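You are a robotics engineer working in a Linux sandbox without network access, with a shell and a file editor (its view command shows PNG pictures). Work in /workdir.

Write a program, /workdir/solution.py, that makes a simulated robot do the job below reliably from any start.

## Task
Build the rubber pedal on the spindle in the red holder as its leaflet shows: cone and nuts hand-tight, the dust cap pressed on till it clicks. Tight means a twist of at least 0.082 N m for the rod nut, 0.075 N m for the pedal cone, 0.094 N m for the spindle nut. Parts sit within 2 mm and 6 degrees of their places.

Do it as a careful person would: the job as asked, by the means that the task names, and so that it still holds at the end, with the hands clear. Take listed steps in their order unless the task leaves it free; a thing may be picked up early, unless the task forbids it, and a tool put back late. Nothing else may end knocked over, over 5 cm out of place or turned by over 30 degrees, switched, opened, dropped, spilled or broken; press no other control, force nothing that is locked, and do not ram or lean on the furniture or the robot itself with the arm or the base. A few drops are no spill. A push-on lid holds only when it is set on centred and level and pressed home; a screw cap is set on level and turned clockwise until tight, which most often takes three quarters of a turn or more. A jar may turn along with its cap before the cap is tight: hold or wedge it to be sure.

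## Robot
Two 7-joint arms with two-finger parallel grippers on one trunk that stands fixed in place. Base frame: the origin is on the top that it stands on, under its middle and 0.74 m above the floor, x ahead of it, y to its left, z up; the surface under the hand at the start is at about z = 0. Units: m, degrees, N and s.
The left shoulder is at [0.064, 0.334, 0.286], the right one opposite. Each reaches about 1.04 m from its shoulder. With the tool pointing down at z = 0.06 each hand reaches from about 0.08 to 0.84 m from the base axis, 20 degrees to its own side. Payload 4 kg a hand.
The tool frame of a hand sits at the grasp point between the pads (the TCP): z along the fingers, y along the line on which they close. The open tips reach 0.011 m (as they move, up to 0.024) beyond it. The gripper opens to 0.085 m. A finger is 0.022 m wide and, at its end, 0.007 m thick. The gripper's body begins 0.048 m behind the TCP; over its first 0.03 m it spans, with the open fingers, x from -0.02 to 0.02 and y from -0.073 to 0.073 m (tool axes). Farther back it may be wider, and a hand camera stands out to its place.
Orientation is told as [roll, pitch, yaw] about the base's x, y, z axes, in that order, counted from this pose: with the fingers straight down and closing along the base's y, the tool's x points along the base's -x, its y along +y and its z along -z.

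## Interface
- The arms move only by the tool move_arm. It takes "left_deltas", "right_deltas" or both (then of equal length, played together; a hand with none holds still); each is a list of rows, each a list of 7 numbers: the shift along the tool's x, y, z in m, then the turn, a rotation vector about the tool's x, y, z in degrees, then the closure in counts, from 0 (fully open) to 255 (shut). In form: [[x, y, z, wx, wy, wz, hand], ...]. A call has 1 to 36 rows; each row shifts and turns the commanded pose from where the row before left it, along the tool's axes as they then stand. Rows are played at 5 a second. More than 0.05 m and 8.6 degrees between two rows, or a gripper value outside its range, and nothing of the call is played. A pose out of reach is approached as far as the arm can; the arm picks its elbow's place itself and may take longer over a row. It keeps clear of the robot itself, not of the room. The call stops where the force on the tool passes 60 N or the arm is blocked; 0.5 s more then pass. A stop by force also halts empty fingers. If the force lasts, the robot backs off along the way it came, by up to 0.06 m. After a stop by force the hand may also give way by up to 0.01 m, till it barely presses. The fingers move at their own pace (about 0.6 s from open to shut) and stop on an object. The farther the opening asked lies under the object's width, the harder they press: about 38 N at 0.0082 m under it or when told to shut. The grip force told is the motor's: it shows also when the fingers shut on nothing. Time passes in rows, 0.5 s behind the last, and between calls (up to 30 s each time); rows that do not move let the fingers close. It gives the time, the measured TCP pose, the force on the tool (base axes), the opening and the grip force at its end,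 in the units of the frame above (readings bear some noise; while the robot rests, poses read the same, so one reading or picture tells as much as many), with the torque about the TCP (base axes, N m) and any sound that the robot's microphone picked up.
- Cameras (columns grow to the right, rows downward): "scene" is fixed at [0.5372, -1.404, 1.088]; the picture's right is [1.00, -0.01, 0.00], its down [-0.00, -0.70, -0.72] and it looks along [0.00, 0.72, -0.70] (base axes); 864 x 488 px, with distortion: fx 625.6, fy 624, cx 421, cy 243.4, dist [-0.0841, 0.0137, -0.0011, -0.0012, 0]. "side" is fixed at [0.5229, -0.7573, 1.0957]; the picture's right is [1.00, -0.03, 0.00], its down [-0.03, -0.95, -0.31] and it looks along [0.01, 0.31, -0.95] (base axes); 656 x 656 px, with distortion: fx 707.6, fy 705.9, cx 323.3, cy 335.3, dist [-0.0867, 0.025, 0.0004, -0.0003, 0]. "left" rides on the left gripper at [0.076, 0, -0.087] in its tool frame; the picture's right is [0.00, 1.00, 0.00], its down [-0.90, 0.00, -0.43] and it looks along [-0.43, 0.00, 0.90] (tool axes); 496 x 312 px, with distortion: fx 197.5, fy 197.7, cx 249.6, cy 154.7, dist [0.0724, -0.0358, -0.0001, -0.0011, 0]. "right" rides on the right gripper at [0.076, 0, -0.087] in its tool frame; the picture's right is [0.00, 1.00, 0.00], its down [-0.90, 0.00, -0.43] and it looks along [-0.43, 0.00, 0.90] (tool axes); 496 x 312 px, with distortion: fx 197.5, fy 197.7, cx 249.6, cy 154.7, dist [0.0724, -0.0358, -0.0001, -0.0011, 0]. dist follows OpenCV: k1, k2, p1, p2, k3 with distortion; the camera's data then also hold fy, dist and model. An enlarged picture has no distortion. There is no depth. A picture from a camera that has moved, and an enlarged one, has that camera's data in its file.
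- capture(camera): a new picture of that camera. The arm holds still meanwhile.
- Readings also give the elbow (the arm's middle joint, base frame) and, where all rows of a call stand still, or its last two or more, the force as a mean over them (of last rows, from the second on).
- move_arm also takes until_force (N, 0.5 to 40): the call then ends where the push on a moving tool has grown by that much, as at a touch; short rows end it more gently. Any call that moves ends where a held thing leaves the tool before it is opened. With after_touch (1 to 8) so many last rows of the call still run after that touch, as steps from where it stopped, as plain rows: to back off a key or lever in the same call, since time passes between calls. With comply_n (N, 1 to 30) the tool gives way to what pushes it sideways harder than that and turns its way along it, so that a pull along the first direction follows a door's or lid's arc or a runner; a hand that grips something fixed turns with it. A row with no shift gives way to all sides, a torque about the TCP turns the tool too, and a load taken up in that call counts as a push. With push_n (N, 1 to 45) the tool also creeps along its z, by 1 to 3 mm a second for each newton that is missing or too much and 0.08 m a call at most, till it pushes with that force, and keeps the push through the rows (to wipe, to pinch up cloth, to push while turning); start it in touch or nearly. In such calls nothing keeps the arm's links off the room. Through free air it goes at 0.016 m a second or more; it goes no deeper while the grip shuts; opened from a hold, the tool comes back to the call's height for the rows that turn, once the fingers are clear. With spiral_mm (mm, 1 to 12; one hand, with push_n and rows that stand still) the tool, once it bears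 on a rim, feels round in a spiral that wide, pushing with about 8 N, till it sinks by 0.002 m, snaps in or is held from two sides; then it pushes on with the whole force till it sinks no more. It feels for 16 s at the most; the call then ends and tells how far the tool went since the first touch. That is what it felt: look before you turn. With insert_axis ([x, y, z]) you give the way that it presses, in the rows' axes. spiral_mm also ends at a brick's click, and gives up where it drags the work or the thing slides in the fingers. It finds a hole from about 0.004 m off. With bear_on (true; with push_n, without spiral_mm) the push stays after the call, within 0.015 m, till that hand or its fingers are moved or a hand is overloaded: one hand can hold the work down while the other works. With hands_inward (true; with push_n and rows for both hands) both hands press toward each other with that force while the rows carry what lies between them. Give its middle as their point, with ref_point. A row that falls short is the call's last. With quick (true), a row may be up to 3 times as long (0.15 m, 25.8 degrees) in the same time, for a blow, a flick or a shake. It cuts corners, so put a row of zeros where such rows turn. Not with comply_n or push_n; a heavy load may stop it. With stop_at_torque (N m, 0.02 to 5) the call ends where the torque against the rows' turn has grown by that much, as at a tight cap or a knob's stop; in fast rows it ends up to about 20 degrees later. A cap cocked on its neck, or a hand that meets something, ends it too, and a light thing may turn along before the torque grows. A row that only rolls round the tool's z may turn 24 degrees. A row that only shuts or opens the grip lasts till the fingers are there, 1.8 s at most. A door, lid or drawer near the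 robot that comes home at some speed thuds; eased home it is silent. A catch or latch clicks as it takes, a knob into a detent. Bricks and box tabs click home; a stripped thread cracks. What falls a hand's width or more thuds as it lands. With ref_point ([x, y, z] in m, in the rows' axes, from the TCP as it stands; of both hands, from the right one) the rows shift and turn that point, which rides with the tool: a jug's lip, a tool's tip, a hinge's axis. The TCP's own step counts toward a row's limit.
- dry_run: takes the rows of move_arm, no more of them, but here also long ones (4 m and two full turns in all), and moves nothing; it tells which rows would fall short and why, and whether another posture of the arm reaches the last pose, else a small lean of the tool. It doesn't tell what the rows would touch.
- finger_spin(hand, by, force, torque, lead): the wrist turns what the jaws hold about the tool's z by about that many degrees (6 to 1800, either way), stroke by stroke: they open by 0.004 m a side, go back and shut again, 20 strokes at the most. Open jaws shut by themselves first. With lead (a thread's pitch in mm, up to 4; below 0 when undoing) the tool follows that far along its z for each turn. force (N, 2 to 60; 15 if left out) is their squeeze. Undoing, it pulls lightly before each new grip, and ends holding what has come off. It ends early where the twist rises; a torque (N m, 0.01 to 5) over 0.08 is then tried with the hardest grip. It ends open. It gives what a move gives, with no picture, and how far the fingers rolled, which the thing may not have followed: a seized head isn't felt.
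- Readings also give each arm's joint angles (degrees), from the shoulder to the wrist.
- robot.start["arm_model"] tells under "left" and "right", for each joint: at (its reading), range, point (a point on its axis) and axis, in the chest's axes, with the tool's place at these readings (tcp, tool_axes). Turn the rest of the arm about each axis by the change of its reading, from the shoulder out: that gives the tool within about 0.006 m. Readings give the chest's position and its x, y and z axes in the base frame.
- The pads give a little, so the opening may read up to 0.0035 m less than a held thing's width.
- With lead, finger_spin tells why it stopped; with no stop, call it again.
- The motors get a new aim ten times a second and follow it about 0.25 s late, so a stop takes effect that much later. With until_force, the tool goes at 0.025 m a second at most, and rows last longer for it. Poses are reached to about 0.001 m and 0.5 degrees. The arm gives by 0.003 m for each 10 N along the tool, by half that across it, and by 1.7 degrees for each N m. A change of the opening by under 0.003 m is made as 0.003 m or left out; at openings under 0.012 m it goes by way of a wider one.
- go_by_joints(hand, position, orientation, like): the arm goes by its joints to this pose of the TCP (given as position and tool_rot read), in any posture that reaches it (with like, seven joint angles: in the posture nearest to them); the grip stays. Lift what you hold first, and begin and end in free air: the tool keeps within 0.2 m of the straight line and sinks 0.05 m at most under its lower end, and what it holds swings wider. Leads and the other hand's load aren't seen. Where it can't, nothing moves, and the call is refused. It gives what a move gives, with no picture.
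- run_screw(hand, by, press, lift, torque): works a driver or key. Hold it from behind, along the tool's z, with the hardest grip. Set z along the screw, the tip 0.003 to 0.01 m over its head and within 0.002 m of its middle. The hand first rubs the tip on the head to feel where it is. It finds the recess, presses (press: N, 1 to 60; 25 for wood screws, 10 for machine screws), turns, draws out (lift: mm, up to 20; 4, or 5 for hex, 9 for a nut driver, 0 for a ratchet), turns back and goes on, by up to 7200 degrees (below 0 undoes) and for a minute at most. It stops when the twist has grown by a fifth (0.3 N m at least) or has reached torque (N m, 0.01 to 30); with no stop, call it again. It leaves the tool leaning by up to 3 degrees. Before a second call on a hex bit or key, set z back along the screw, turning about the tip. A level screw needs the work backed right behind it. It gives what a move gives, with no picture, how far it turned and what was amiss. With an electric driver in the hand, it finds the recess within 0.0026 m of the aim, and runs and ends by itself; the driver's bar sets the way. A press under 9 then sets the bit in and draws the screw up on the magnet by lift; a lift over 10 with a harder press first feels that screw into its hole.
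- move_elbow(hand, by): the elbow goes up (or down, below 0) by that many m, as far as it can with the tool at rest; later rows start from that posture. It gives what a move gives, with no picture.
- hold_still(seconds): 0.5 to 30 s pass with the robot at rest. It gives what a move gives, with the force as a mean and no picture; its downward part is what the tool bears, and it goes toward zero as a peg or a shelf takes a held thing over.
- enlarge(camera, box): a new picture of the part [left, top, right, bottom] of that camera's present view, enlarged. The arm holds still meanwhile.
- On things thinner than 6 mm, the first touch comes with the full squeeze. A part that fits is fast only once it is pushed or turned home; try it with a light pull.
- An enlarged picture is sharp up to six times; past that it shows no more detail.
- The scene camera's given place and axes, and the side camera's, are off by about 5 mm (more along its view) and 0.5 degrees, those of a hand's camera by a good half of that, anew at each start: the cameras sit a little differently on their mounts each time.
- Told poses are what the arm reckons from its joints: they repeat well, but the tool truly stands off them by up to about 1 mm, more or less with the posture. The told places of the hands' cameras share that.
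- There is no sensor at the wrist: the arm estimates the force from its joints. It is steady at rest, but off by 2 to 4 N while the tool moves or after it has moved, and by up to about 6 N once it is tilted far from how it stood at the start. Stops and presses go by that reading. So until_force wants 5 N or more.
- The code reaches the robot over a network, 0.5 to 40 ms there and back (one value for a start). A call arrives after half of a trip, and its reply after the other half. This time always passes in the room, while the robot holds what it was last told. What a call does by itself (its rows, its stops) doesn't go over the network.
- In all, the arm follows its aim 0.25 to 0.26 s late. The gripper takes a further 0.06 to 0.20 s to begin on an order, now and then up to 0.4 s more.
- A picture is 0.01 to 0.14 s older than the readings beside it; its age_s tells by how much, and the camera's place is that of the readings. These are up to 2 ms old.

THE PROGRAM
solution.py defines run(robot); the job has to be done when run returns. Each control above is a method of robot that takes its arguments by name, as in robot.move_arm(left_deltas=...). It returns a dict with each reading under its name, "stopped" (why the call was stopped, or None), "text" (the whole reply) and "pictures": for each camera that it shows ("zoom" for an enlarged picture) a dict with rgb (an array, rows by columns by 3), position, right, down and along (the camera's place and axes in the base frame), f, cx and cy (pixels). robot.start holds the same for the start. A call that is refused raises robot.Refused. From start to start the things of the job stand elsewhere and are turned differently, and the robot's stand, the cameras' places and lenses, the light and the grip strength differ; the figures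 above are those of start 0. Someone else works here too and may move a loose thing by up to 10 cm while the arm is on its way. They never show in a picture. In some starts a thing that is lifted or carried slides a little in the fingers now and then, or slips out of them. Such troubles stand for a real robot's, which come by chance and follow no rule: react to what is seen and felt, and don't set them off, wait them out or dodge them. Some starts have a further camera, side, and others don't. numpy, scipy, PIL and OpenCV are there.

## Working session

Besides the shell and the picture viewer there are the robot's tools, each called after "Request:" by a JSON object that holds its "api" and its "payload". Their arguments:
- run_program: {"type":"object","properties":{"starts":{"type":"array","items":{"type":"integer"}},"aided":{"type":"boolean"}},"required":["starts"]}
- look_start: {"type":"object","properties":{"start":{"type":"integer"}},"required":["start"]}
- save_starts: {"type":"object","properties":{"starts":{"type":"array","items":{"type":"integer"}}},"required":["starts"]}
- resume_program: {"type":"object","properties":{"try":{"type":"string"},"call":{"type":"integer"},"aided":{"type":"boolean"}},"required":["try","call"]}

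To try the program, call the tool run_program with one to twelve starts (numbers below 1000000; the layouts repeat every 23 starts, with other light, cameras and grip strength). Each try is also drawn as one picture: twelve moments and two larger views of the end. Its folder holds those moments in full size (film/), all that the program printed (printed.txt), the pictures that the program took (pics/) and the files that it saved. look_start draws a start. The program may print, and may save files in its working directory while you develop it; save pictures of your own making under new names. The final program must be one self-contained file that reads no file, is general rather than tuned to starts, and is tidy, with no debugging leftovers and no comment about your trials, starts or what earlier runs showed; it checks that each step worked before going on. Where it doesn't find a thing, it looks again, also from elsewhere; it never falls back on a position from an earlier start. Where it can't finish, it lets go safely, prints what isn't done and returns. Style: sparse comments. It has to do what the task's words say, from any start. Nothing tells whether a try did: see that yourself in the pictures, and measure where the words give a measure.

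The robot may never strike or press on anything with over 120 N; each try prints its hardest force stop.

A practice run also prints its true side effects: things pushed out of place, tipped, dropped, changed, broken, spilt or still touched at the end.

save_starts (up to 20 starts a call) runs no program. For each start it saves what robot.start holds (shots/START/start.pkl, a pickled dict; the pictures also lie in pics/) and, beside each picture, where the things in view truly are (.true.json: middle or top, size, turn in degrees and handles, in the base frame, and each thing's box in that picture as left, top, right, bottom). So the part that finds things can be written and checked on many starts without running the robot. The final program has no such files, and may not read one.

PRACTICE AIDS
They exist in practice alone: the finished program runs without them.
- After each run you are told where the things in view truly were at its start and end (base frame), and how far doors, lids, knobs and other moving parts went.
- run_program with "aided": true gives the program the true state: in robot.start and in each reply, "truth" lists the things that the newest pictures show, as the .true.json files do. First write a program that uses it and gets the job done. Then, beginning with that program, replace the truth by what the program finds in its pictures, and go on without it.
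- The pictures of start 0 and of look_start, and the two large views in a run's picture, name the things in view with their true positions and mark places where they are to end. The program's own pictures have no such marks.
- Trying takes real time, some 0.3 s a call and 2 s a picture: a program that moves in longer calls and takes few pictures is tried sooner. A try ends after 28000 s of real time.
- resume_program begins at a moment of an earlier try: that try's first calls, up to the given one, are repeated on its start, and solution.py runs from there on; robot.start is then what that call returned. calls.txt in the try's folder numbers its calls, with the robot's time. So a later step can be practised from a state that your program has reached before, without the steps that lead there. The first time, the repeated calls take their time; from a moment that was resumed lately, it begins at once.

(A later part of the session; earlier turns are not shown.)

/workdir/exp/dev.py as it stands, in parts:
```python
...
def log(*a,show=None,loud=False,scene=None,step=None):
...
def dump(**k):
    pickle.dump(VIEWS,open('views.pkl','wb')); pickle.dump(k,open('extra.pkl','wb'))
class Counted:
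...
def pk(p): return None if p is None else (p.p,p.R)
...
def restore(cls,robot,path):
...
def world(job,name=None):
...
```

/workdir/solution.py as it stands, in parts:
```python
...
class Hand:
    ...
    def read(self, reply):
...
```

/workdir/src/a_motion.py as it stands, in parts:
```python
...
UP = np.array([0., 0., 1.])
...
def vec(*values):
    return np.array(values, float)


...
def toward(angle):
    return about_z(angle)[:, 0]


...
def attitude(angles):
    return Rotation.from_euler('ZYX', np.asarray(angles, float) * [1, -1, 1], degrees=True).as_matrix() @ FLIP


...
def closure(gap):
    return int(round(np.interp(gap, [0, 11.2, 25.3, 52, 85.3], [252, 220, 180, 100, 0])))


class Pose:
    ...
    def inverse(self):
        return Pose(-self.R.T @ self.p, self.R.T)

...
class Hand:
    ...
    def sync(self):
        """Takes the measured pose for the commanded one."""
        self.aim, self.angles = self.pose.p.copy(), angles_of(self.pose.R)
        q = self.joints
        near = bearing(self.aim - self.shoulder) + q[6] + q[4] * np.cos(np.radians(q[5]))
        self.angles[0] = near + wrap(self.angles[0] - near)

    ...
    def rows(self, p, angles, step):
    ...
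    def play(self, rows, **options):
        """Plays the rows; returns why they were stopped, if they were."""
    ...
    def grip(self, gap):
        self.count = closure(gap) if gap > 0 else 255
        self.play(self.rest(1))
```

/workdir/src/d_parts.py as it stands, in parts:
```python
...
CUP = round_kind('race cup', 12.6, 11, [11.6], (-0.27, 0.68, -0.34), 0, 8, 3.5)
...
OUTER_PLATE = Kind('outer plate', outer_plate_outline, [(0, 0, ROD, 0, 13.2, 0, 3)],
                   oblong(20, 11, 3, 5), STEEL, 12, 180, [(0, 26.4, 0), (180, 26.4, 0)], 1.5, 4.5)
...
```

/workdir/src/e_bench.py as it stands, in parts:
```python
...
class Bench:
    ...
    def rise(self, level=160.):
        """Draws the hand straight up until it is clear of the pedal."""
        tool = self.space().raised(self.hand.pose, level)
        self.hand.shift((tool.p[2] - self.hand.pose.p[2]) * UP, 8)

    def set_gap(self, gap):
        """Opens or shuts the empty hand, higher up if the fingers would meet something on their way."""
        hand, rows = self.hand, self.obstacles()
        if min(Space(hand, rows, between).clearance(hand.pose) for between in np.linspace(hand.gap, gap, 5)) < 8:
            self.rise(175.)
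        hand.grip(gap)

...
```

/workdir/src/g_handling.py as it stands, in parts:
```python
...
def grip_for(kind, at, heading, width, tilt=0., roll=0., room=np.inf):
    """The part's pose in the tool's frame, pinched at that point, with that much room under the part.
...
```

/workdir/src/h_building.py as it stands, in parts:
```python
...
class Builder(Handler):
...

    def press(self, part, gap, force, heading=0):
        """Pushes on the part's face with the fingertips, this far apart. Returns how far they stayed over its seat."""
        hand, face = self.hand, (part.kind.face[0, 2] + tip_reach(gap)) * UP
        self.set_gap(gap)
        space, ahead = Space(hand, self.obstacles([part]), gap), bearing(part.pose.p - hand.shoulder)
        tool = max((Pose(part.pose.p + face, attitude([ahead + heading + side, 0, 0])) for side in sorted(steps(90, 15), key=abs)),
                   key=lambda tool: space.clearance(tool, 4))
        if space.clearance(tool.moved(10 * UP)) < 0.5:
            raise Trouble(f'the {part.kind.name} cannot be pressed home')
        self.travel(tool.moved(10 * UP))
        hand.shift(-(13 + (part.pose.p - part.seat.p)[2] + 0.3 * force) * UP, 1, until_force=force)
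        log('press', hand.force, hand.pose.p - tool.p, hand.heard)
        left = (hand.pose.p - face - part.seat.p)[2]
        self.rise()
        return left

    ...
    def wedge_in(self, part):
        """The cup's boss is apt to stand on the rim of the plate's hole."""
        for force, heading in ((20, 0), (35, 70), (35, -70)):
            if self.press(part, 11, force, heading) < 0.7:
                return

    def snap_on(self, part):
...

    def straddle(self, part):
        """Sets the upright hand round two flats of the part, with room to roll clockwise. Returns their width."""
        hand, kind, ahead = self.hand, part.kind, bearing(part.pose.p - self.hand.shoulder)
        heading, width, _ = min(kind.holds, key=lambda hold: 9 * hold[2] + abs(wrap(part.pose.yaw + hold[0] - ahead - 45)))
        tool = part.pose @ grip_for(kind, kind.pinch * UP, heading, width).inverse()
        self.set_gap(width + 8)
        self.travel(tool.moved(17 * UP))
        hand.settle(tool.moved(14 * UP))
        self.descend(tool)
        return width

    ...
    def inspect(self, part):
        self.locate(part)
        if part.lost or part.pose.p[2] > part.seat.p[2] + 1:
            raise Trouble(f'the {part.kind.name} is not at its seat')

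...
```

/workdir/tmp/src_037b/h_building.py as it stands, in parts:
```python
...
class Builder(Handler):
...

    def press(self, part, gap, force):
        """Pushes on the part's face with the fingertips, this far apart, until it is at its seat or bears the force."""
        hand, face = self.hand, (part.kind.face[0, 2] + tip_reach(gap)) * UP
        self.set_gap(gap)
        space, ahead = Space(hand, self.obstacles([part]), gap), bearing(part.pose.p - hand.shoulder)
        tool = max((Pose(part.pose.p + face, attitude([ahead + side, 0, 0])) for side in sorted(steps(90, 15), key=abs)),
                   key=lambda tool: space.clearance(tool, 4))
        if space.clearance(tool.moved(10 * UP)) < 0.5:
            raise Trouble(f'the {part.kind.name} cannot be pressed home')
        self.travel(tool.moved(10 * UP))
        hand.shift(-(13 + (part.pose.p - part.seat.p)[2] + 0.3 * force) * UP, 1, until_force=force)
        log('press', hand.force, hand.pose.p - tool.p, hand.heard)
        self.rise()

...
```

View /workdir/runs/040_start22/film.png

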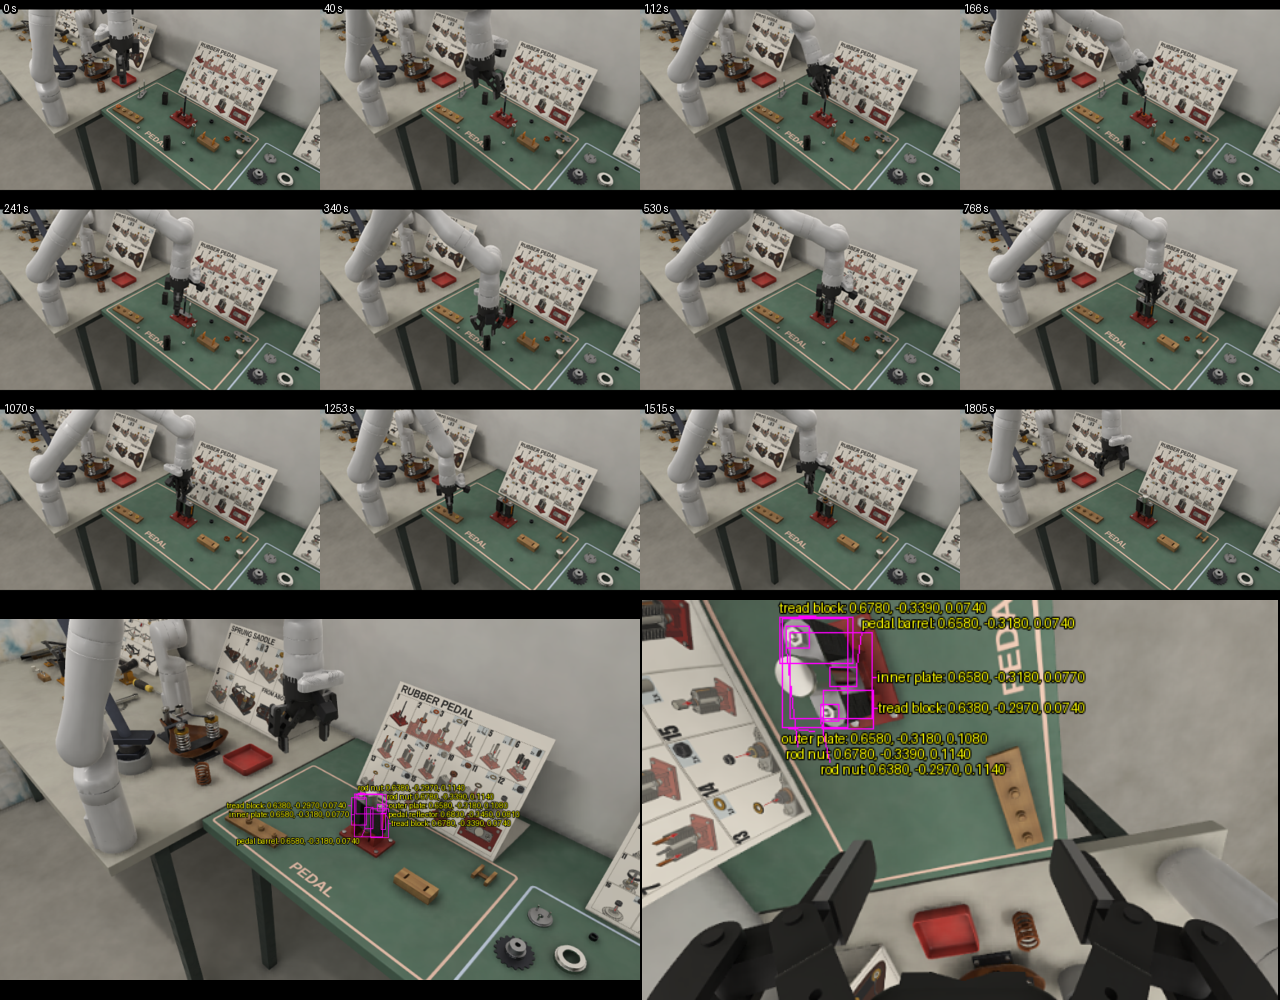

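```bash
cd /workdir && for s in 71 75 20; do echo "== $s"; awk '/=== STEP 11/,/=== STEP 13/' runs/040_start$s/log.txt | cut -c1-150 | grep -v "inspect2\|likeness" | head -44; done; grep -n "CUP\b" src/*.py | head -20
```

```text
== 71
[514] === STEP 11 race cup
[516] sight race cup [1012.1  -366.9    -0.09] 45.43 0.60 0.74 #137
[516] grip race cup Kind 71.25 [25.43 60.    0.  ] 25.20 ready True slant 60.00
[520] hover [-1.27 -0.68  0.22] 0.87 #138
[520] both [1011.39 -366.93    0.66] 45.43 0.49
[523] at [ 0.01  0.38 -0.54]
[524] gap 25.70 [-1.8  3.9  2.5]
[525] held [-0.  -0.1 -0. ] [0.04 0.11 0.05] 0.86 25.70 | true None #139
[527] held [ 0.06 -0.   -0.04] [0.04 0.15 0.06] 0.86 25.70 | true None #140
[527] seat [-64.77  59.64   0.13] 0
[531] target [-0.84  0.59 -0.01] 0.00 0.53 #141
[533] held [ 0.09 -0.03  0.01] [0.01 0.15 0.02] 0.76 25.70 | true None #142
[535] held [ 0.04 -0.02 -0.03] [0.03 0.08 0.04] 0.73 25.70 | true None #143
[535] settled [ 0.12  0.22 37.18]
[536] sink 133.50 -> [ -0.32   0.31 133.78] [0.8 2.7 2.6] None
[537] sink 111.00 -> [ -0.2    0.76 111.22] [3.1 1.6 1.6] None
[538] STOPPED move_arm stopped in row 7 (right hand): the force on the tool changed by as much as was asked; the commanded pose now lies on the row's 
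[538] sink 105.00 -> [ -0.14   0.65 110.28] [1.2 3.4 1.5] stopped in row 7 (right hand): the force on the tool changed by as much as was asked; the co
[540] sink 105.00 -> [ -0.28   1.37 108.8 ] [ 0.2  2.9 10. ] None
[545] STOPPED move_arm stopped in row 20 (right hand): the force on the tool changed by as much as was asked; the commanded pose now lies on the row's
[545] press [-1.   1.1  2.3] [0.47 0.23 2.42] 
[550] press [-8.3  0.5 26.5] [ 0.17 -0.57  1.92] 
[555] press [-7.7 -1.5 24.8] [ 0.27 -0.77  2.02] 
[562] inspect race cup [0.5  0.99 0.12] -0.00 0.46 #144
[562] SAVED 12 call 562
[562] === STEP 12 ball race
[564] sight ball race [ 464.82 -327.14   18.84] 129.50 0.55 0.37 #146
[564] grip ball race Kind 33.01 [-0.5 -0.  -0. ] 20.60 ready True slant 0.00
[567] hover [-0.13  0.09 -0.06] 0.68 #147
[567] both [ 464.81 -327.06   18.95] 129.50 0.65
[569] at [-0.4   0.34 -0.74]
[570] gap 21.10 [-0.5 -0.2  1. ]
[571] held [ 0.02 -0.13  0.  ] [0.03 0.08 0.  ] 0.64 21.10 | true None #148
[573] held [-0.04  0.03  0.  ] [0.04 0.1  0.  ] 0.63 21.10 | true None #149
[573] seat [ 4.84 -0.18  0.23] 9
[575] target [-0.06 -0.04 -0.02] 0.00 0.89 #150
[577] held [ 0.06 -0.    0.01] [-0.01 -0.03  0.  ] 0.74 21.10 | true None #151
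[580] held [-0.01  0.01 -0.06] [-0.01 -0.12  0.  ] 0.73 21.10 | true None #152
[580] settled [ 0.23 -0.1  31.33]
[581] sink 133.50 -> [  0.38   0.16 133.71] [-0.6  0.3  3. ] None
[582] sink 125.70 -> [  0.28  -0.04 125.01] [-0.3  0.5  3.6] None
[583] sink 121.70 -> [  0.08  -0.44 122.61] [-0.2  0.6  4.7] None
[590] inspect ball race [-0.25  1.6   2.22] -0.00 0.50 #153
[590] SAVED 13 call 590
== 75
[544] === STEP 11 race cup
[546] sight race cup [ 817.65 -600.25   -0.7 ] -30.02 0.99 0.64 #142
[546] grip race cup Kind 15.73 [-20.02  20.    -0.  ] 25.20 ready True slant 20.00
[549] hover [ 0.5  -0.03 -0.01] 0.89 #143
[549] both [ 817.75 -600.27   -1.87] -30.02 0.82
[553] at [0.43 0.91 0.39]
[554] gap 25.60 [ 1.1  0.3 -0.2]
[555] held [ 0.54 -0.17  0.2 ] [-0.05 -0.01 -0.02] 0.50 25.60 | true None #144
[557] held [ 0.01 -0.01 -0.01] [-0.03  0.   -0.01] 0.50 25.60 | true None #145
[557] seat [-5.16 20.1   0.1 ] 2
[559] target [-0.17 -0.02 -0.01] 0.00 0.88 #146
[561] held [0.02 0.   0.01] [-0.06  0.01 -0.02] 0.52 25.60 | true None #147
[564] held [ 0.01 -0.02 -0.  ] [-0.05  0.02 -0.02] 0.50 25.60 | true None #148
[564] settled [-0.01 -0.08 37.93]
[565] sink 133.50 -> [  0.16   0.41 133.11] [ 0.9  0.9 -0.7] None
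[566] sink 113.00 -> [  0.36   0.31 112.61] [ 0.3 -0.9 -0.6] None
[567] sink 109.00 -> [  0.16   0.51 109.81] [ 1.3 -0.1 -0.2] None
[572] press [-3.6  0.6 13.5] [ 1.79 -0.2   2.77] 
[576] press [-5.6  0.2 22.2] [ 1.99 -0.4   2.37] 
[581] press [-6.4 -0.9 23. ] [ 1.69 -0.4   2.37] 
[588] inspect race cup [-0.99  1.35  0.28] 0.00 0.51 #149
[588] SAVED 12 call 588
[588] === STEP 12 ball race
[590] sight ball race [ 461.78 -288.45   18.28] 157.84 0.79 0.39 #151
[590] grip ball race Kind 33.14 [ 7.84 -0.   -0.  ] 20.60 ready True slant 0.00
[593] hover [ 0.05  0.33 -0.08] 0.76 #152
[593] both [ 461.79 -288.11   18.12] 157.84 0.72
[594] at [-0.74 -0.42 -0.26]
[595] gap 21.20 [ 0.4 -0.1 -0.8]
[596] held [-1.11  0.06  0.  ] [ 0.02  0.01 -0.  ] 0.71 21.20 | true None #153
[598] held [0.   0.04 0.01] [ 0.02  0.05 -0.  ] 0.71 21.20 | true None #154
[598] seat [ 0.01 -0.16 -0.04] 9
[600] target [-0.14 -0.07 -0.04] 0.00 1.00 #155
[602] held [-0.01 -0.01 -0.04] [ 0.03 -0.05 -0.  ] 0.76 21.20 | true None #156
[604] held [ 0.01  0.01 -0.01] [ 0.03  0.02 -0.  ] 0.71 21.20 | true None #157
[604] settled [-0.07 -0.   32.17]
[605] sink 133.50 -> [ -0.71  -0.37 134.13] [ 0.8 -0.2 -0.6] None
[606] sink 125.70 -> [ -0.61  -0.07 125.13] [ 0.4  0.  -0.3] None
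[607] sink 121.70 -> [ -0.07  -0.61 122.93] [ 0.  -0.3  1.1] None
[614] inspect ball race [-1.15  1.02  0.78] -0.00 0.60 #158
[614] SAVED 13 call 614
[614] === STEP 13 cone
== 20
[485] === STEP 11 race cup
[487] sight race cup [ 617.73 -457.87   -0.54] -30.00 0.96 0.70 #131
[487] grip race cup Kind 6.97 [-10.  -0.   0.] 25.20 ready True slant 0.00
[490] hover [0.09 0.04 0.14] 0.79 #132
[490] both [ 617.77 -457.83   -0.45] -30.00 0.83
[492] at [-0.23 -0.3  -0.27]
[493] gap 25.70 [-1.2  0.4  1.1]
[494] held [-0.95 -0.16 -0.  ] [ 0.06  0.02 -0.  ] 0.78 25.70 | true None #133
[496] held [0.01 0.   0.  ] [ 0.03  0.02 -0.  ] 0.73 25.70 | true None #134
[496] seat [-9.76  0.06  0.31] 0
[498] target [-0.22  0.01 -0.03] 0.00 0.98 #135
[500] held [-0.01  0.02 -0.03] [-0.    0.02  0.  ] 0.79 25.70 | true None #136
[502] held [ 0.02 -0.01 -0.01] [ 0.03  0.05 -0.  ] 0.78 25.70 | true None #137
[502] settled [ 0.39 -0.22 37.79]
[503] sink 133.50 -> [  0.17   0.19 133.87] [-0.6 -0.9  0.3] None
[504] sink 111.00 -> [ -0.13   0.09 110.77] [-0.8 -0.4 -1.3] None
[505] STOPPED move_arm stopped in row 6 (right hand): the force on the tool changed by as much as was asked; the commanded pose now lies on the row's 
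[505] sink 105.00 -> [  1.19   0.37 110.16] [-0.9  1.4  0.3] stopped in row 6 (right hand): the force on the tool changed by as much as was asked; the
[507] sink 105.00 -> [  1.24  -0.14 107.46] [-1.3 -0.8  1.9] None
[512] press [-3.4  0.1 14.7] [-0.28  0.1  -0.52] 
[518] inspect race cup [ 0.15 -0.17 -0.12] 0.00 0.61 #138
[518] SAVED 12 call 518
[518] === STEP 12 ball race
[520] sight ball race [ 538.46 -311.47   18.31] 128.65 0.64 0.51 #140
[520] grip ball race Kind 32.71 [3.65 5.   0.  ] 20.60 ready True slant 5.00
[523] hover [ 0.23  0.05 -0.04] 0.75 #141
[523] both [ 538.8  -311.4    18.49] 128.65 0.72
[527] at [ 0.27  0.1  -0.81]
[528] gap 21.30 [-0.5 -0.1  0.4]
[529] held [ 0.03 -0.17  0.  ] [-0.    0.04 -0.  ] 0.75 21.30 | true None #142
[531] held [ 0.01 -0.02  0.06] [-0.03  0.07 -0.  ] 0.68 21.30 | true None #143
[531] seat [-5.22  4.79 -0.17] 9
[533] target [-0.14  0.22 -0.05] 0.00 0.95 #144
[535] held [-0.04 -0.02  0.02] [-0.01  0.06 -0.  ] 0.64 21.30 | true None #145
[539] held [-0.    0.01  0.04] [0.03 0.06 0.  ] 0.71 21.30 | true None #146
[539] settled [ 0.25  0.   31.98]
[540] sink 133.50 -> [ -0.29   0.32 133.34] [-0.8 -0.4  0.3] None
[541] sink 125.70 -> [ -0.69   0.42 125.54] [-1.2  0.2 -0.2] None
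[542] sink 121.70 -> [ -0.59   0.22 122.04] [-1.1  0.5  0.2] None
[549] inspect ball race [-0.12 -0.81  0.04] 0.00 0.73 #147
[549] SAVED 13 call 549
[549] === STEP 13 cone
src/d_parts.py:225:CUP = round_kind('race cup', 12.6, 11, [11.6], (-0.27, 0.68, -0.34), 0, 8, 3.5)
src/d_parts.py:242:          CUP: lathe((8.6, 0), (8.6, 3.1), (12.7, 3.1), (12.7, 10.6), (11.7, 10.6), (11.7, 5.2), (4.5, 5.2), (4.8, 0)),
src/d_parts.py:254:          Fallen(CUP, CUP_SIDE, 25.2, 25.2, CUP.tone, 360), FallenPlate()]
src/d_parts.py:255:UPSET = FALLEN + [Inverted(CONE, [(9.4, 10.3), (4.6, 10.3)], 8), Inverted(CUP, [(12.7, 7.9), (8.6, 7.9)], 6),
src/d_parts.py:257:KIT = {SEAL: 1, RACE: 2, INNER_PLATE: 1, BARREL: 1, BLOCK: 2, REFLECTOR: 2, OUTER_PLATE: 1, ROD_NUT: 2, CUP: 1, CONE: 1,
src/h_building.py:49:                (CUP, lambda: self.on_spindle(107), self.slide_on, self.wedge_in),
```

```bash
cd /workdir && for s in 21 71 72 76; do echo "== $s"; awk '/=== STEP 9/,/=== STEP 10/' runs/040_start$s/log.txt | cut -c1-170 | grep -E "spin|inspect |TROUBLE|tighten|enter|sink" | head -24; done; echo == 74; awk '/=== STEP 15/,/=== STEP 16/' runs/040_start74/log.txt | cut -c1-170 | grep -E "spin|inspect |TROUBLE|tighten|enter|sink"
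```

```text
== 21
[379] sink 115.00 -> [ 20.88 -20.27 115.05] [-1.  -1.6  1.5] None
[380] sink 114.00 -> [ 21.14 -20.33 114.96] [-0.9 -1.8  3.2] None
[391] spin {'torque': 0.05} 720.00 5 None [-0.64 -0.01 -3.69] 19.10
[393] spin {'torque': 0.05} 720.00 5 None [ 0.36  1.09 -0.19] 19.10
[395] spin {'torque': 0.05} 590.00 4 the grip shut on nothing [1.96 1.19 5.21] 0.00
[401] inspect rod nut [-0.69 -0.18  0.4 ] 9.95 0.70 #116
[401] TROUBLE 9 the rod nut does not come tight
[409] inspect rod nut [-0.66 -0.29  0.4 ] 9.97 0.69 #118
[414] spin {'torque': 0.05} 125.00 3 the twist at the wrist rose to the torque asked for [-1.59 -1.04 -0.51] 19.10
[420] inspect rod nut [-0.01 -0.27 -0.62] -1.17 0.76 #120
[437] tighten True [11.9 12.5 12.5 13.6 13.6 12.8 12.5 13.6 13.6 12.8 12.5] [-0.4 -2.5  0.3]
[443] inspect rod nut [-0.62 -0.7  -1.15] 17.42 0.60 #122
== 71
[380] sink 115.00 -> [ 19.96 -20.6  115.3 ] [0.9 0.4 1.3] None
[381] sink 114.00 -> [ 20.06 -20.7  115.3 ] [0.8 0.3 3.2] None
[388] spin {'torque': 0.05} 720.00 5 None [ 0.38  1.08 -0.24] 19.20
[390] spin {'torque': 0.05} 720.00 5 None [ 3.48 -3.82  2.16] 83.10
[398] inspect rod nut [-0.8  -0.14  3.02] 0.53 0.62 #116
[402] inspect rod nut [-0.33  0.36  2.01] 0.21 0.62 #118
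[402] TROUBLE 9 the rod nut does not come tight
[410] inspect rod nut [-0.28  0.25  1.98] 4.56 0.62 #120
[415] spin {'torque': 0.05} 682.00 6 the twist at the wrist rose to the torque asked for [ 0.61 -0.86 -0.61] 19.20
[421] inspect rod nut [0.36 0.59 0.26] 2.15 0.75 #122
[441] tighten True [12.1 12.1 12.4 12.4 13.6 13.6 12.7 12.1 13.6 13.6 12.7] [0.1 0.  0.2]
[447] inspect rod nut [0.42 0.46 0.51] 6.94 0.48 #124
== 72
[382] sink 115.00 -> [ 20.32 -20.62 115.82] [ 1.2 -1.6  3.9] None
[383] sink 114.00 -> [ 20.56 -20.83 115.72] [ 1.1 -1.7  5.2] None
[393] spin {'torque': 0.05} 720.00 5 None [-1.16 -0.08 -2.17] 19.20
[395] spin {'torque': 0.05} 720.00 5 None [-0.16 -0.38  4.53] 84.80
[403] inspect rod nut [-0.98  0.05  2.5 ] 1.00 0.75 #116
[403] TROUBLE 9 the rod nut does not come tight
[411] inspect rod nut [-0.92  0.07  2.04] 0.94 0.78 #118
[418] spin {'torque': 0.05} 363.00 6 the twist at the wrist rose to the torque asked for [-0.67 -0.39 -1.45] 19.20
[424] inspect rod nut [-0.42 -0.15  0.93] -23.53 0.77 #120
[443] tighten False [12. 12. 12. 12. 12. 12. 12. 12. 12. 12. 12.] [ 1.4 -1.   0. ]
[444] TROUBLE 9 the rod nut does not come tight
[452] inspect rod nut [-1.15 -0.48  1.31] -7.88 0.72 #122
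[460] spin {'torque': 0.05} 162.00 3 the twist at the wrist rose to the torque asked for [ 0.86 -1.09 -0.38] 19.20
[466] inspect rod nut [ 0.06  0.19 -0.06] -0.28 0.77 #124
[483] tighten True [12.  12.  12.4 13.6 13.6 12.8 12.4 13.6 13.6 12.8 12.4] [ 2.6 -1.2 -0.2]
[489] inspect rod nut [-0.19 -0.5  -4.32] 17.69 0.55 #126
== 76
[382] sink 115.00 -> [ 20.24 -20.29 115.17] [-0.1 -0.5  2. ] None
[383] sink 114.00 -> [ 20.67 -21.15 114.97] [-0.4 -0.8  4.3] None
[391] spin {'torque': 0.05} 720.00 5 None [-0.76 -1.25 -3.54] 19.20
[393] spin {'torque': 0.05} 720.00 5 None [-1.76 -0.45  1.46] 85.30
[400] inspect rod nut [-0.79 -0.17  2.26] -0.25 0.79 #116
[400] TROUBLE 9 the rod nut does not come tight
[408] inspect rod nut [-0.84 -0.02  2.13] -4.47 0.66 #118
[413] spin {'torque': 0.05} 500.00 7 the twist at the wrist rose to the torque asked for [-0.02 -0.27 -0.29] 19.20
[419] inspect rod nut [-0.54  0.08  0.83] -1.05 0.69 #120
[436] tighten False [12. 12. 12. 12. 12. 12. 12. 12. 12. 12. 12.] [-0.3 -0.1 -0.6]
[437] TROUBLE 9 the rod nut does not come tight
[445] inspect rod nut [-0.31 -0.24  0.43] 13.93 0.65 #122
[451] spin {'torque': 0.05} 2.00 2 the twist at the wrist rose to the torque asked for [-0.2  -0.43 -0.39] 19.20
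[457] inspect rod nut [0.1  0.57 0.12] 1.22 0.69 #124
[474] tighten True [12.  12.5 12.7 13.5 13.5 12.5 12.5 13.5 13.5 12.7 12.5] [ 3.1  1.4 -1. ]
[480] inspect rod nut [-0.37 -0.56 -0.34] 22.20 0.64 #126
== 74
[642] === STEP 15 spindle nut
[644] sight spindle nut [ 683.75 -522.19   -0.2 ] -17.38 1.00 0.89 #169
[644] grip spindle nut Kind 7.87 [12.62  5.   -0.  ] 13 ready True slant 5.00
[662] sink 134.80 -> [ -0.19   0.02 135.14] [-3.7 -1.7  2.7] None
[663] sink 133.80 -> [ -0.19   0.02 135.14] [-3.8 -1.7  4.3] None
[670] spin {'torque': 0.05} 720.00 5 None [-0.06  0.15 -4.01] 21.30
[672] spin {'torque': 0.05} 0.00 0 the grip shut on nothing [-0.86  0.05  2.29] 0.00
[678] inspect spindle nut [0.06 0.06 3.17] -0.01 0.72 #176
[682] inspect spindle nut [0.06 0.13 2.78] -0.12 0.76 #178
[682] TROUBLE 15 the spindle nut does not come tight
[690] inspect spindle nut [-0.04  0.09  3.35] 0.01 0.64 #180
[694] inspect spindle nut [-0.13 -0.13  2.55] -0.04 0.68 #182
[700] spin {'torque': 0.05} 720.00 5 None [-0.06  0.76 -2.82] 21.60
[702] spin {'torque': 0.05} 656.00 6 the twist at the wrist rose to the torque asked for [-0.46  1.16 -2.12] 21.30
[708] inspect spindle nut [ 0.16  0.26 -1.17] -20.69 0.67 #184
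[727] tighten True [13.3 13.3 13.3 13.3 14.3 14.8 14.3 12.7 14.3 14.8 14.8] [-1.7 -1.3  0.5]
[733] inspect spindle nut [-0.14  0.03 -0.84] -23.98 0.65 #186
```

```bash
cd /workdir && grep -n "OUTER_PLATE" src/*.py | head -20; grep -n "def outer_plate_outline" -A22 src/d_parts.py; grep -n "^OUTER_PLATE" -A4 src/d_parts.py; grep -n "class Kind" -A32 src/d_parts.py; for f in descend travel sink rise let_go set_gap obstacles; do grep -h "def $f(" -A17 src/*.py | awk 'NR>1 && /^    def /{exit} {print}'; done; cat exp/res.py; grep -n "def grip(" -A12 src/a_motion.py
```

```text
src/d_parts.py:233:OUTER_PLATE = Kind('outer plate', outer_plate_outline, [(0, 0, ROD, 0, 13.2, 0, 3)],
src/d_parts.py:257:KIT = {SEAL: 1, RACE: 2, INNER_PLATE: 1, BARREL: 1, BLOCK: 2, REFLECTOR: 2, OUTER_PLATE: 1, ROD_NUT: 2, CUP: 1, CONE: 1,
src/d_parts.py:261:            OUTER_PLATE: [(x, 0, 4, 22, 0, -12, -0.5) for x in (-15.7, 15.7)]}
src/g_handling.py:106:        for way, tilt, roll in itertools.product(self.ways(part), kind.tilts, steps(12 * (kind is OUTER_PLATE), 4)):
src/g_handling.py:329:        seen, share = spot(view, place.outline, place.guide, 2.5, [1, 1, 0.3, 0, 0, 2 * (kind in (OUTER_PLATE, REFLECTOR))])
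src/h_building.py:47:                (OUTER_PLATE, self.over_rods, self.lay_on, self.tamp),
84:def outer_plate_outline(eye):
85-    return np.vstack([PLATE, circle(9.15, 3, n=32), circle(3.3, 3, (-ROD, 0), 16), circle(3.3, 3, (ROD, 0), 16)])
86-
87-
88-def block_top_outline(eye):
89-    return mirrored([(-12, -12.3), (13, -12.3), (13, -8), (6, -8)], 66, 1.2)
90-
91-
92-def block_outline(eye):
93-    corners = [(-12, -12.3), (13, -12.3), (13, 12.3), (-12, 12.3)]
94-    return np.vstack([block_top_outline(eye), circle(3.35, 66, n=24), uprights(corners, 66, eye),
95-                      foot(polygon(corners, 66, 2.), eye)])
96-
97-
98-def reflector_outline(eye):
99-    corners = [(-1.65, -7.25), (1.65, -7.25), (1.65, 7.25), (-1.65, 7.25)]
100-    top = polygon(corners, 50.3, 0.9)
101-    return np.vstack([top, uprights(corners, 50.3, eye), foot(top, eye)])
102-
103-
104-def rods_outline(eye):
105-    return np.vstack([ROD_END(eye - [x, 0, 0]) + [x, 0, 0, 0, 0, 0] for x in (-ROD, ROD)])
106-
233:OUTER_PLATE = Kind('outer plate', outer_plate_outline, [(0, 0, ROD, 0, 13.2, 0, 3)],
234-                   oblong(20, 11, 3, 5), STEEL, 12, 180, [(0, 26.4, 0), (180, 26.4, 0)], 1.5, 4.5)
235-BLOCK = Kind('tread block', block_outline, [(0.5, 0, 12.5, 12, 0, 0, 66)],
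236-             oblong(4.7, 9, 66, 3), BLACK, 0, 360, [(0, 24, 0), (180, 24, 0)], 56, 12)
237-REFLECTOR = Kind('reflector', reflector_outline, [(0, 0, 1.7, 7.3, 0, 0, 50.5)], oblong(0.5, 6, 50.3), (0.24, 0.63, -0.58),
111:class Kind:
112-    """What the parts of one name have in common.
113-
114-    face: points on its top, and tone: their tone less the bench's. rest: the height of the underside as the part is
115-    laid out. period: the turn after which it looks the same, 0 if round. holds: each a heading in its frame, the width
116-    across it there, and how awkward that is. pinch: the height where the pads bear. depth: how far they reach below that.
117-    plan: the flat outline by which it is sought from above.
118-    """
119-    tilts, ways, bonus = range(0, 70, 5), [UPRIGHT], 0
120-
121-    def __init__(self, name, outline, shapes, face, tone, rest, period, holds, pinch, depth, plan=None):
122-        self.name, self.outline, self.shapes, self.face, self.tone = name, outline, shapes, face[:, :3], tone
123-        self.rest, self.period, self.holds, self.pinch, self.depth = rest, period, holds, pinch, depth
124-        self.turns = steps(30 if period == 60 else 6 * bool(period), 6)
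125-        self.height, self.upright = max(shape[6] for shape in shapes), self
126-        self.plan = outline(400 * UP) if plan is None else plan
127-        self.radius = np.linalg.norm(self.plan[:, :2], axis=1).max()
128-        self.steepest = 75 if self.radius < 15 else 45
129-        self.hull = np.vstack([circle(r + 1e-3, z, (x + i * a, y + j * b), 8 if r else 1)[:, :3]
130-                               for x, y, a, b, r, low, high in shapes for z in np.linspace(low, high, 2 + int((high - low) / 12))
131-                               for i in np.linspace(-1, 1, 1 + int(np.ceil(a / 5))) for j in np.linspace(-1, 1, 1 + int(np.ceil(b / 5)))])
132-
133-    def pinches(self, way):
134-        """Each hold with the point where the pads bear, for the part turned that way."""
135-        return [(self.pinch * UP, *hold) for hold in self.holds]
136-
137-    def unrolled(self, pose):
138-        return pose
139-
140-    def matches(self, view, frame, half, finest, count=1):
141-        pixel = np.clip(self.radius / 20, finest, 1.5)
142-        yaws = np.arange(0, self.period or 1, min(12, 130 * pixel / self.radius))
143-        return view.matches(self.plan, frame, half, pixel, yaws, count)
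    def descend(self, tool):
        """Lowers the open fingers round a part."""
        for _ in range(2):
            if not self.hand.shift(tool.p - self.hand.pose.p, 3, until_force=8):
                break
        log('at', tool.inverse()(self.hand.pose.p))
        if np.linalg.norm(self.hand.pose.p - tool.p) > 2.4:
            raise Trouble('the fingers met something on their way down')

    def travel(self, goal):
        way = self.space().way(self.hand.pose, goal)
        if not way:
            raise Trouble('there is no free way for the hand')
        self.hand.move(*way, step=22 if self.held else 40)
        self.hand.raise_elbow()

    def sink(self, z, step=1., force=8):
        """Lowers the held part to the height z; tells whether it got there."""
        for _ in range(4):
            before = self.height()
            stopped = self.hand.shift((z - before) * UP, step, until_force=force)
            log('sink', z, '->', (self.hand.pose @ self.grip).p - self.holder.p, self.hand.force, stopped)
            if not self.holding():
                raise Trouble(f'the {self.held.kind.name} has slipped out')
            if not stopped or before - self.height() < 2 or self.height() < z + 1.5:
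                break
        return self.height() < z + 1.8

    def rise(self, level=160.):
        """Draws the hand straight up until it is clear of the pedal."""
        tool = self.space().raised(self.hand.pose, level)
        self.hand.shift((tool.p[2] - self.hand.pose.p[2]) * UP, 8)

    def let_go(self):
        self.hand.grip(self.width + 6)
        self.held.pose, self.held = self.hand.pose @ self.grip, None
        self.rise()

    def set_gap(self, gap):
        """Opens or shuts the empty hand, higher up if the fingers would meet something on their way."""
        hand, rows = self.hand, self.obstacles()
        if min(Space(hand, rows, between).clearance(hand.pose) for between in np.linspace(hand.gap, gap, 5)) < 8:
            self.rise(175.)
        hand.grip(gap)

    def obstacles(self, without=()):
        rows = [row for group in [*self.scenery.values(), *(part.support() for part in self.parts)] for row in group]
        return rows + [row for part in self.parts if part is not self.held and part not in without for row in part.solids()]

def run(robot):
    import traceback
    robot=Counted(robot); job=restore(Builder,robot,RESUME); hand=job.hand; hand.sync(); hand.count=closure(hand.gap)
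    kind=job.steps()[job.done][0]
    part=min((p for p in job.parts if p.kind.upright is kind and not p.fitted),key=lambda p:np.linalg.norm(p.pose.p-hand.shoulder))
    if LOST: part.pose=Pose(hand.pose.p*[1,1,0]); part.lose()
    global PATIENCE; PATIENCE=250
    try:
        try:
            job.recover(); every=job.steps; last=job.done+MORE; job.steps=lambda:every()[:last]
            job.build(); print('ALL DONE')
        except (Trouble,robot.Refused) as e: log('GAVE UP',job.done,e,loud=True)
        world(job,'end')
    except Exception as e: log('CRASH',traceback.format_exc()); print('CRASH',repr(e)[:100])
    finally: dump(truth=robot.truth,holder=pk(job.holder))
RESUME='038_start60/state_2.pkl'; LOST=True; MORE=1
222:    def grip(self, gap):
223-        self.count = closure(gap) if gap > 0 else 255
224-        self.play(self.rest(1))
```

```bash
cd /workdir && cp -r src tmp/src_040 && cat > tmp/p41.py <<'E'
from tmp.sub import sub
f='src/h_building.py'
sub(f,'''        """The cup's boss is apt to stand on the rim of the plate's hole."""
        for force, heading in ((20, 0), (35, 70), (35, -70)):
            if self.press(part, 11, force, heading) < 0.7:
                return
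''','''        """The cup's boss is apt to stand on the rim of the plate's hole; the plate is then shaken under it."""
        hand, plate = self.hand, next(other for other in self.parts if other.kind is OUTER_PLATE)
        for swing in (2., 2.8):
            if self.press(part, 11, 15) < 0.7:
                return
            width = self.straddle(plate, 20)
            hand.grip(width - 3)
            middle = hand.aim
            log('shake', hand.gap, hand.force)
            for heading in range(0, 180, 60):
                corners = [middle + swing * toward(heading + turn) for turn in (0, 180, 210, 30)] + [middle]
                hand.play([row for corner in corners for row in hand.rows(corner, hand.angles, 1)], until_force=20)
                log('shaken', hand.gap, hand.force)
            hand.grip(width + 8)
            self.rise()
''')
sub(f,'''    def press(self, part, gap, force, heading=0):''','''    def press(self, part, gap, force):''')
sub(f,'''attitude([ahead + heading + side, 0, 0])''','''attitude([ahead + side, 0, 0])''')
sub(f,'''    def straddle(self, part):''','''    def straddle(self, part, along=0):''')
sub(f,'''grip_for(kind, kind.pinch * UP, heading, width).inverse()
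        self.set_gap(width + 8)''','''grip_for(kind, vec(along, 0, kind.pinch), heading, width).inverse()
        self.set_gap(width + 8)''')
E
PYTHONPATH=. python3 tmp/p41.py && cat > exp/cup.py <<'E'
def run(robot):
    import traceback
    robot=Counted(robot); job=restore(Builder,robot,RESUME); hand=job.hand; hand.sync(); hand.count=closure(hand.gap)
    cup=next(p for p in job.parts if p.kind is CUP)
    try:
        try:
            job.wedge_in(cup); log('final press',job.press(cup,11,15),loud=True); job.inspect(cup); print('ALL DONE')
        except (Trouble,robot.Refused) as e: log('GAVE UP',job.done,e,loud=True)
        world(job,'end')
    except Exception as e: log('CRASH',traceback.format_exc()); print('CRASH',repr(e)[:100])
    finally: dump(truth=robot.truth,holder=pk(job.holder))
RESUME='040_start75/state_12.pkl'
E
./dv.sh cup; grep -n "def grip_for" -A14 src/*.py; grep -n "def rows" -A14 src/a_motion.py; grep -n "def play" -A22 src/a_motion.py
```

```text
src/g_handling.py:6:def grip_for(kind, at, heading, width, tilt=0., roll=0., room=np.inf):
src/g_handling.py-7-    """The part's pose in the tool's frame, pinched at that point, with that much room under the part.
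src/g_handling.py-8-
src/g_handling.py-9-    Of a tilted pad only the lower corner reaches it.
src/g_handling.py-10-    """
src/g_handling.py-11-    s, c, depth = np.sin(np.radians(abs(tilt))), np.cos(np.radians(tilt)), min(kind.depth, at[2] + room - 0.4)
src/g_handling.py-12-    if depth < 22 * s:
src/g_handling.py-13-        x, back = np.sign(tilt) * (depth / (2 * s) - 11), depth / (2 * c)
src/g_handling.py-14-    else:
src/g_handling.py-15-        x, back = 0., (depth - 11 * s) / c
src/g_handling.py-16-    R = attitude([heading, tilt, roll])
src/g_handling.py-17-    return Pose(at - R @ [x, 0, tip_reach(width) - back], R).inverse()
src/g_handling.py-18-
src/g_handling.py-19-
src/g_handling.py-20-def rights(grip):
154:    def rows(self, p, angles, step):
155-        shift, swing = p - self.aim, angles - self.angles
156-        n = int(max(1, np.ceil(np.linalg.norm(shift) / step), np.ceil(np.linalg.norm(swing) / 7.5)))
157-        rows, R = [], attitude(self.angles)
158-        for i in range(1, n + 1):
159-            after = attitude(self.angles + swing * i / n)
160-            spin = Rotation.from_matrix(R.T @ after).as_rotvec(degrees=True)
161-            rows.append([*(R.T @ shift / n / 1000).tolist(), *spin.tolist(), self.count])
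162-            R = after
163-        self.aim, self.angles = np.array(p, float), np.array(angles, float)
164-        return rows
165-
166-    def rest(self, n):
167-        return [[0, 0, 0, 0, 0, 0, self.count]] * n
168-
169:    def play(self, rows, **options):
170-        """Plays the rows; returns why they were stopped, if they were."""
171-        for i in range(0, len(rows), 36):
172-            reply = self.read(self.robot.move_arm(**{f'{self.side}_deltas': rows[i:i + 36]}, **options))
173-            if reply['stopped']:
174-                self.sync()
175-                return reply['stopped']
176-        return None
177-
178-    def off_aim(self):
179-        return np.linalg.norm(self.pose.p - self.aim) > 2.5 or angle_of(self.pose.R.T @ attitude(self.angles)) > 0.9
180-
181-    def move(self, *poses, step=35.):
182-        """Goes through the poses in free air."""
183-        for _ in range(3):
184-            stopped = self.play([row for pose in poses for row in self.rows(pose.p, self.unwound(pose), step) + self.rest(1)])
185-            if stopped:
186-                raise Trouble(f'a move was stopped: {stopped}')
187-            if not self.off_aim():
188-                return
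189-            self.sync()
190-            self.raise_elbow(5)
191-            poses = poses[-1:]
```

Request:
{"api": "resume_program", "payload": {"try": "040_start75", "call": 588, "aided": true}}

```text
start 75: the program ran to its end; ended at 1277 s after 38 calls; force stops 0; side effects: none; picture: runs/041_start75/film.png
truly, at the start (base frame, m): dust seal middle [0.385, -0.257, 0.021], turned -22.0 degrees; pedal ball race middle [0.424, -0.272, 0.021], turned -22.0 degrees; inner plate middle [0.649, -0.29, 0.043], turned -5.0 degrees; pedal barrel middle [0.632, -0.213, 0.033], turned 135.0 degrees; tread block middle [0.567, -0.21, 0.033], turned -137.0 degrees; tread block middle [0.613, -0.461, 0.033], turned 45.0 degrees; pedal reflector middle [0.768, -0.45, 0.031], turned -40.0 degrees; pedal reflector middle [0.807, -0.482, 0.031], turned -40.0 degrees; outer plate middle [0.903, -0.532, 0.014], turned -46.0 degrees; race cup middle [0.819, -0.6, 0.005], turned -12.0 degrees; pedal ball race middle [0.463, -0.288, 0.021], turned -22.0 degrees; brass washer middle [0.501, -0.304, 0.02], turned -22.0 degrees; rod nut middle [0.412, -0.437, 0.004], turned -142.0 degrees; rod nut middle [0.735, -0.345, 0.004], turned 33.0 degrees; pedal cone middle [0.721, -0.505, 0.007], turned -132.0 degrees; spindle nut middle [0.571, -0.423, 0.004], turned -136.0 degrees
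truly, at the end (base frame, m): dust seal middle [0.658, -0.389, 0.032], turned -167.0 degrees; pedal ball race middle [0.658, -0.389, 0.036], turned 55.0 degrees; inner plate middle [0.657, -0.389, 0.077], turned -46.0 degrees; pedal barrel middle [0.658, -0.389, 0.074], turned 120.0 degrees; tread block middle [0.677, -0.41, 0.074], turned -46.0 degrees; tread block middle [0.637, -0.367, 0.074], turned 135.0 degrees; pedal reflector middle [0.682, -0.415, 0.081], turned -46.0 degrees; pedal reflector middle [0.631, -0.362, 0.081], turned -45.0 degrees; outer plate middle [0.657, -0.388, 0.109], turned -46.0 degrees; race cup middle [0.657, -0.388, 0.114], turned 6.0 degrees; pedal ball race middle [0.462, -0.288, 0.021], turned -22.0 degrees; brass washer middle [0.501, -0.304, 0.02], turned -22.0 degrees; rod nut middle [0.677, -0.41, 0.114], turned 156.0 degrees; rod nut middle [0.637, -0.368, 0.114], turned -30.0 degrees; pedal cone middle [0.721, -0.505, 0.007], turned -132.0 degrees; spindle nut middle [0.571, -0.423, 0.004], turned -136.0 degrees
final press 3.08
ALL DONE
```

```bash
cd /workdir && cut -c1-150 runs/041_start75/log.txt | head -50; cp -r src tmp/src_041 && cp tmp/src_040/*.py src/ && python3 tidy.py && python3 -c "
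import importlib.util as u
s=u.spec_from_file_location('s','solution.py'); m=u.module_from_spec(s); s.loader.exec_module(m); print(m.run)"; grep -nE "^\s*(else|try|except[^:]*|if [^:]*|for [^:]*|while [^:]*):\s*$" -A1 solution.py | grep -c pass; head -30 solution.py; grep -n "#" solution.py | head -30; grep -n "log(" src/*.py | grep -E "\.(play|shift|move|grip|look|wait|sync|read|check_grip|likeness)\(" | cut -c1-170
```

```text
[591] STOPPED move_arm stopped in row 18 (right hand): the force on the tool changed by as much as was asked; the commanded pose now lies on the row's
[591] press [ 0.6 -1.4  1.8] [ 1.08 -0.25  3.28] 
[597] at [-0.04  0.47  0.29]
[598] shake 26.40 [ 1.5  1.  -0.5]
[599] shaken 26.40 [ 0.1  0.4 -0.7]
[600] shaken 26.40 [ 0.5 -0.5 -0.6]
[601] shaken 26.40 [ 1.6 -0.1 -1.8]
[606] STOPPED move_arm stopped in row 17 (right hand): the force on the tool changed by as much as was asked; the commanded pose now lies on the row's
[606] press [0.8 0.4 0.5] [ 0.38 -0.15  3.28] 
[611] at [ 0.15 -0.73  0.59]
[612] shake 26.40 [ 0.9 -1.   0.2]
[613] shaken 26.40 [ 1.3  0.1 -1. ]
[614] shaken 26.40 [ 1.6 -0.1 -0.6]
[615] shaken 26.40 [ 1.7 -0.9 -0.6]
[620] STOPPED move_arm stopped in row 18 (right hand): the force on the tool changed by as much as was asked; the commanded pose now lies on the row's
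[620] press [-0.2  0.4  0.8] [-0.12  0.45  3.08] 
[621] final press 3.08
[626] inspect race cup [-0.16 -0.5   2.14] -0.00 0.64 #0
[626] inspect2 #1
[626] likeness 0.73
unused in inner_plate_outline {'eye'}
unused in outer_plate_outline {'eye'}
unused in block_top_outline {'eye'}
unused in pinches {'way'}
once: run
2003 lines; longest 143 ; over 140: 3
<function run at 0x7ff2322c6160>
2
"""Builds the rubber pedal on the spindle in the red holder, in the order of its leaflet.

Lengths are in mm and angles in degrees. The right hand does the work and finds everything with its own camera.
A hand's attitude is (heading, tilt, roll): the heading points to the camera's side, the tilt leans the fingers that way.
"""
import contextlib
import itertools

import cv2
import numpy as np
from scipy.optimize import least_squares
from scipy.spatial.transform import Rotation

UP = np.array([0., 0., 1.])
FLIP = np.diag([1., -1., -1.])
UPPER_ARM, FOREARM, WRIST_TO_TCP = 420.8, 314.3, 309.5


class Trouble(Exception):
    """A step went wrong in a way that another try may mend."""


def vec(*values):
    return np.array(values, float)


def lattice(*axes):
    return np.array(list(itertools.product(*axes)), float)


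227:# Cameras and edge models. A model is an array of rows: a point on an edge, then the edge's direction.
470:# Room for the hand. The hand is a cloud of points, the things round it are rounded boxes.
471:# Thin pins could pass between the points, so their ends are also held against the hand's shell.
588:# The parts. Each has its origin in the middle of its underside.
1049:# The leaflet is an A3 board that leans back by 30 degrees; its frame is in the middle of its lower edge.
src/g_handling.py:51:        log('sight', kind.name, pose.p, pose.yaw, share, self.likeness(view, kind, pose), show=(view, outline, pose))
src/g_handling.py:312:        log('held', self.grip(pivot) - grip(pivot), Rotation.from_matrix(self.grip.R @ grip.R.T).as_rotvec(degrees=True), share, self.hand.gap, '| t
src/h_building.py:224:            log('likeness', max(self.likeness(view, kind, pose) for view in views))
```

```bash
cd /workdir && python3 - <<'E'
import ast, builtins, importlib.util as u, dis, types
s=u.spec_from_file_location('s','solution.py'); m=u.module_from_spec(s); s.loader.exec_module(m)
def walk(c):
    yield c
    for k in c.co_consts:
        if isinstance(k,types.CodeType): yield from walk(k)
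code=compile(open('solution.py').read(),'s','exec')
print('undefined:',{(c.co_name,i.argval) for c in walk(code) for i in dis.get_instructions(c) if i.opname=='LOAD_GLOBAL' and not hasattr(m,i.argval) and not hasattr(builtins,i.argval)})
E
diff -r src tmp/src_040 && echo same; grep -nw "pass\|trouble" solution.py; grep -nE "^[A-Za-z_.]+ *=|^def |^class " exp/dev.py | cut -c1-110
```

```text
undefined: set()
same
471:# Thin pins could pass between the points, so their ends are also held against the hand's shell.
1999:    except Exception as trouble:
2000:        print(f'Stopped: {trouble}. Not done:', ', '.join(step[0].name for step in builder.steps()[builder.done:]))
5:PANOS=True; VIEWS=[]; SHOWN=[]; LABEL=['']; CALLS=[0]; ROBOT=[None]
6:def _recorded(f):
13:Camera.look=_recorded(Camera.look); Camera.panorama=_recorded(Camera.panorama)
14:LOG=open('log.txt','w')
15:def log(*a,show=None,loud=False,scene=None,step=None):
24:def dump(**k):
26:class Counted:
39:KINDS={k.name:k for k in list(globals().values()) if isinstance(k,Kind)}; KINDS.update({f'fallen{i}':k for 
40:def pk(p): return None if p is None else (p.p,p.R)
41:def save(job,name):
46:def restore(cls,robot,path):
66:TRUE={'dust seal':SEAL,'pedal ball race':RACE,'inner plate':INNER_PLATE,'pedal barrel':BARREL,'tread block'
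67:def from_truth(job):
71:def snap(job,name,cam='scene',half=110,z=80):
79:def brief(o): return ' | '.join(l for l in o['text'].splitlines() if not l.startswith(('left_','chest','rig
81:def true_offset(job,pose):
87:WORLD={}
88:def world(job,name=None):
```

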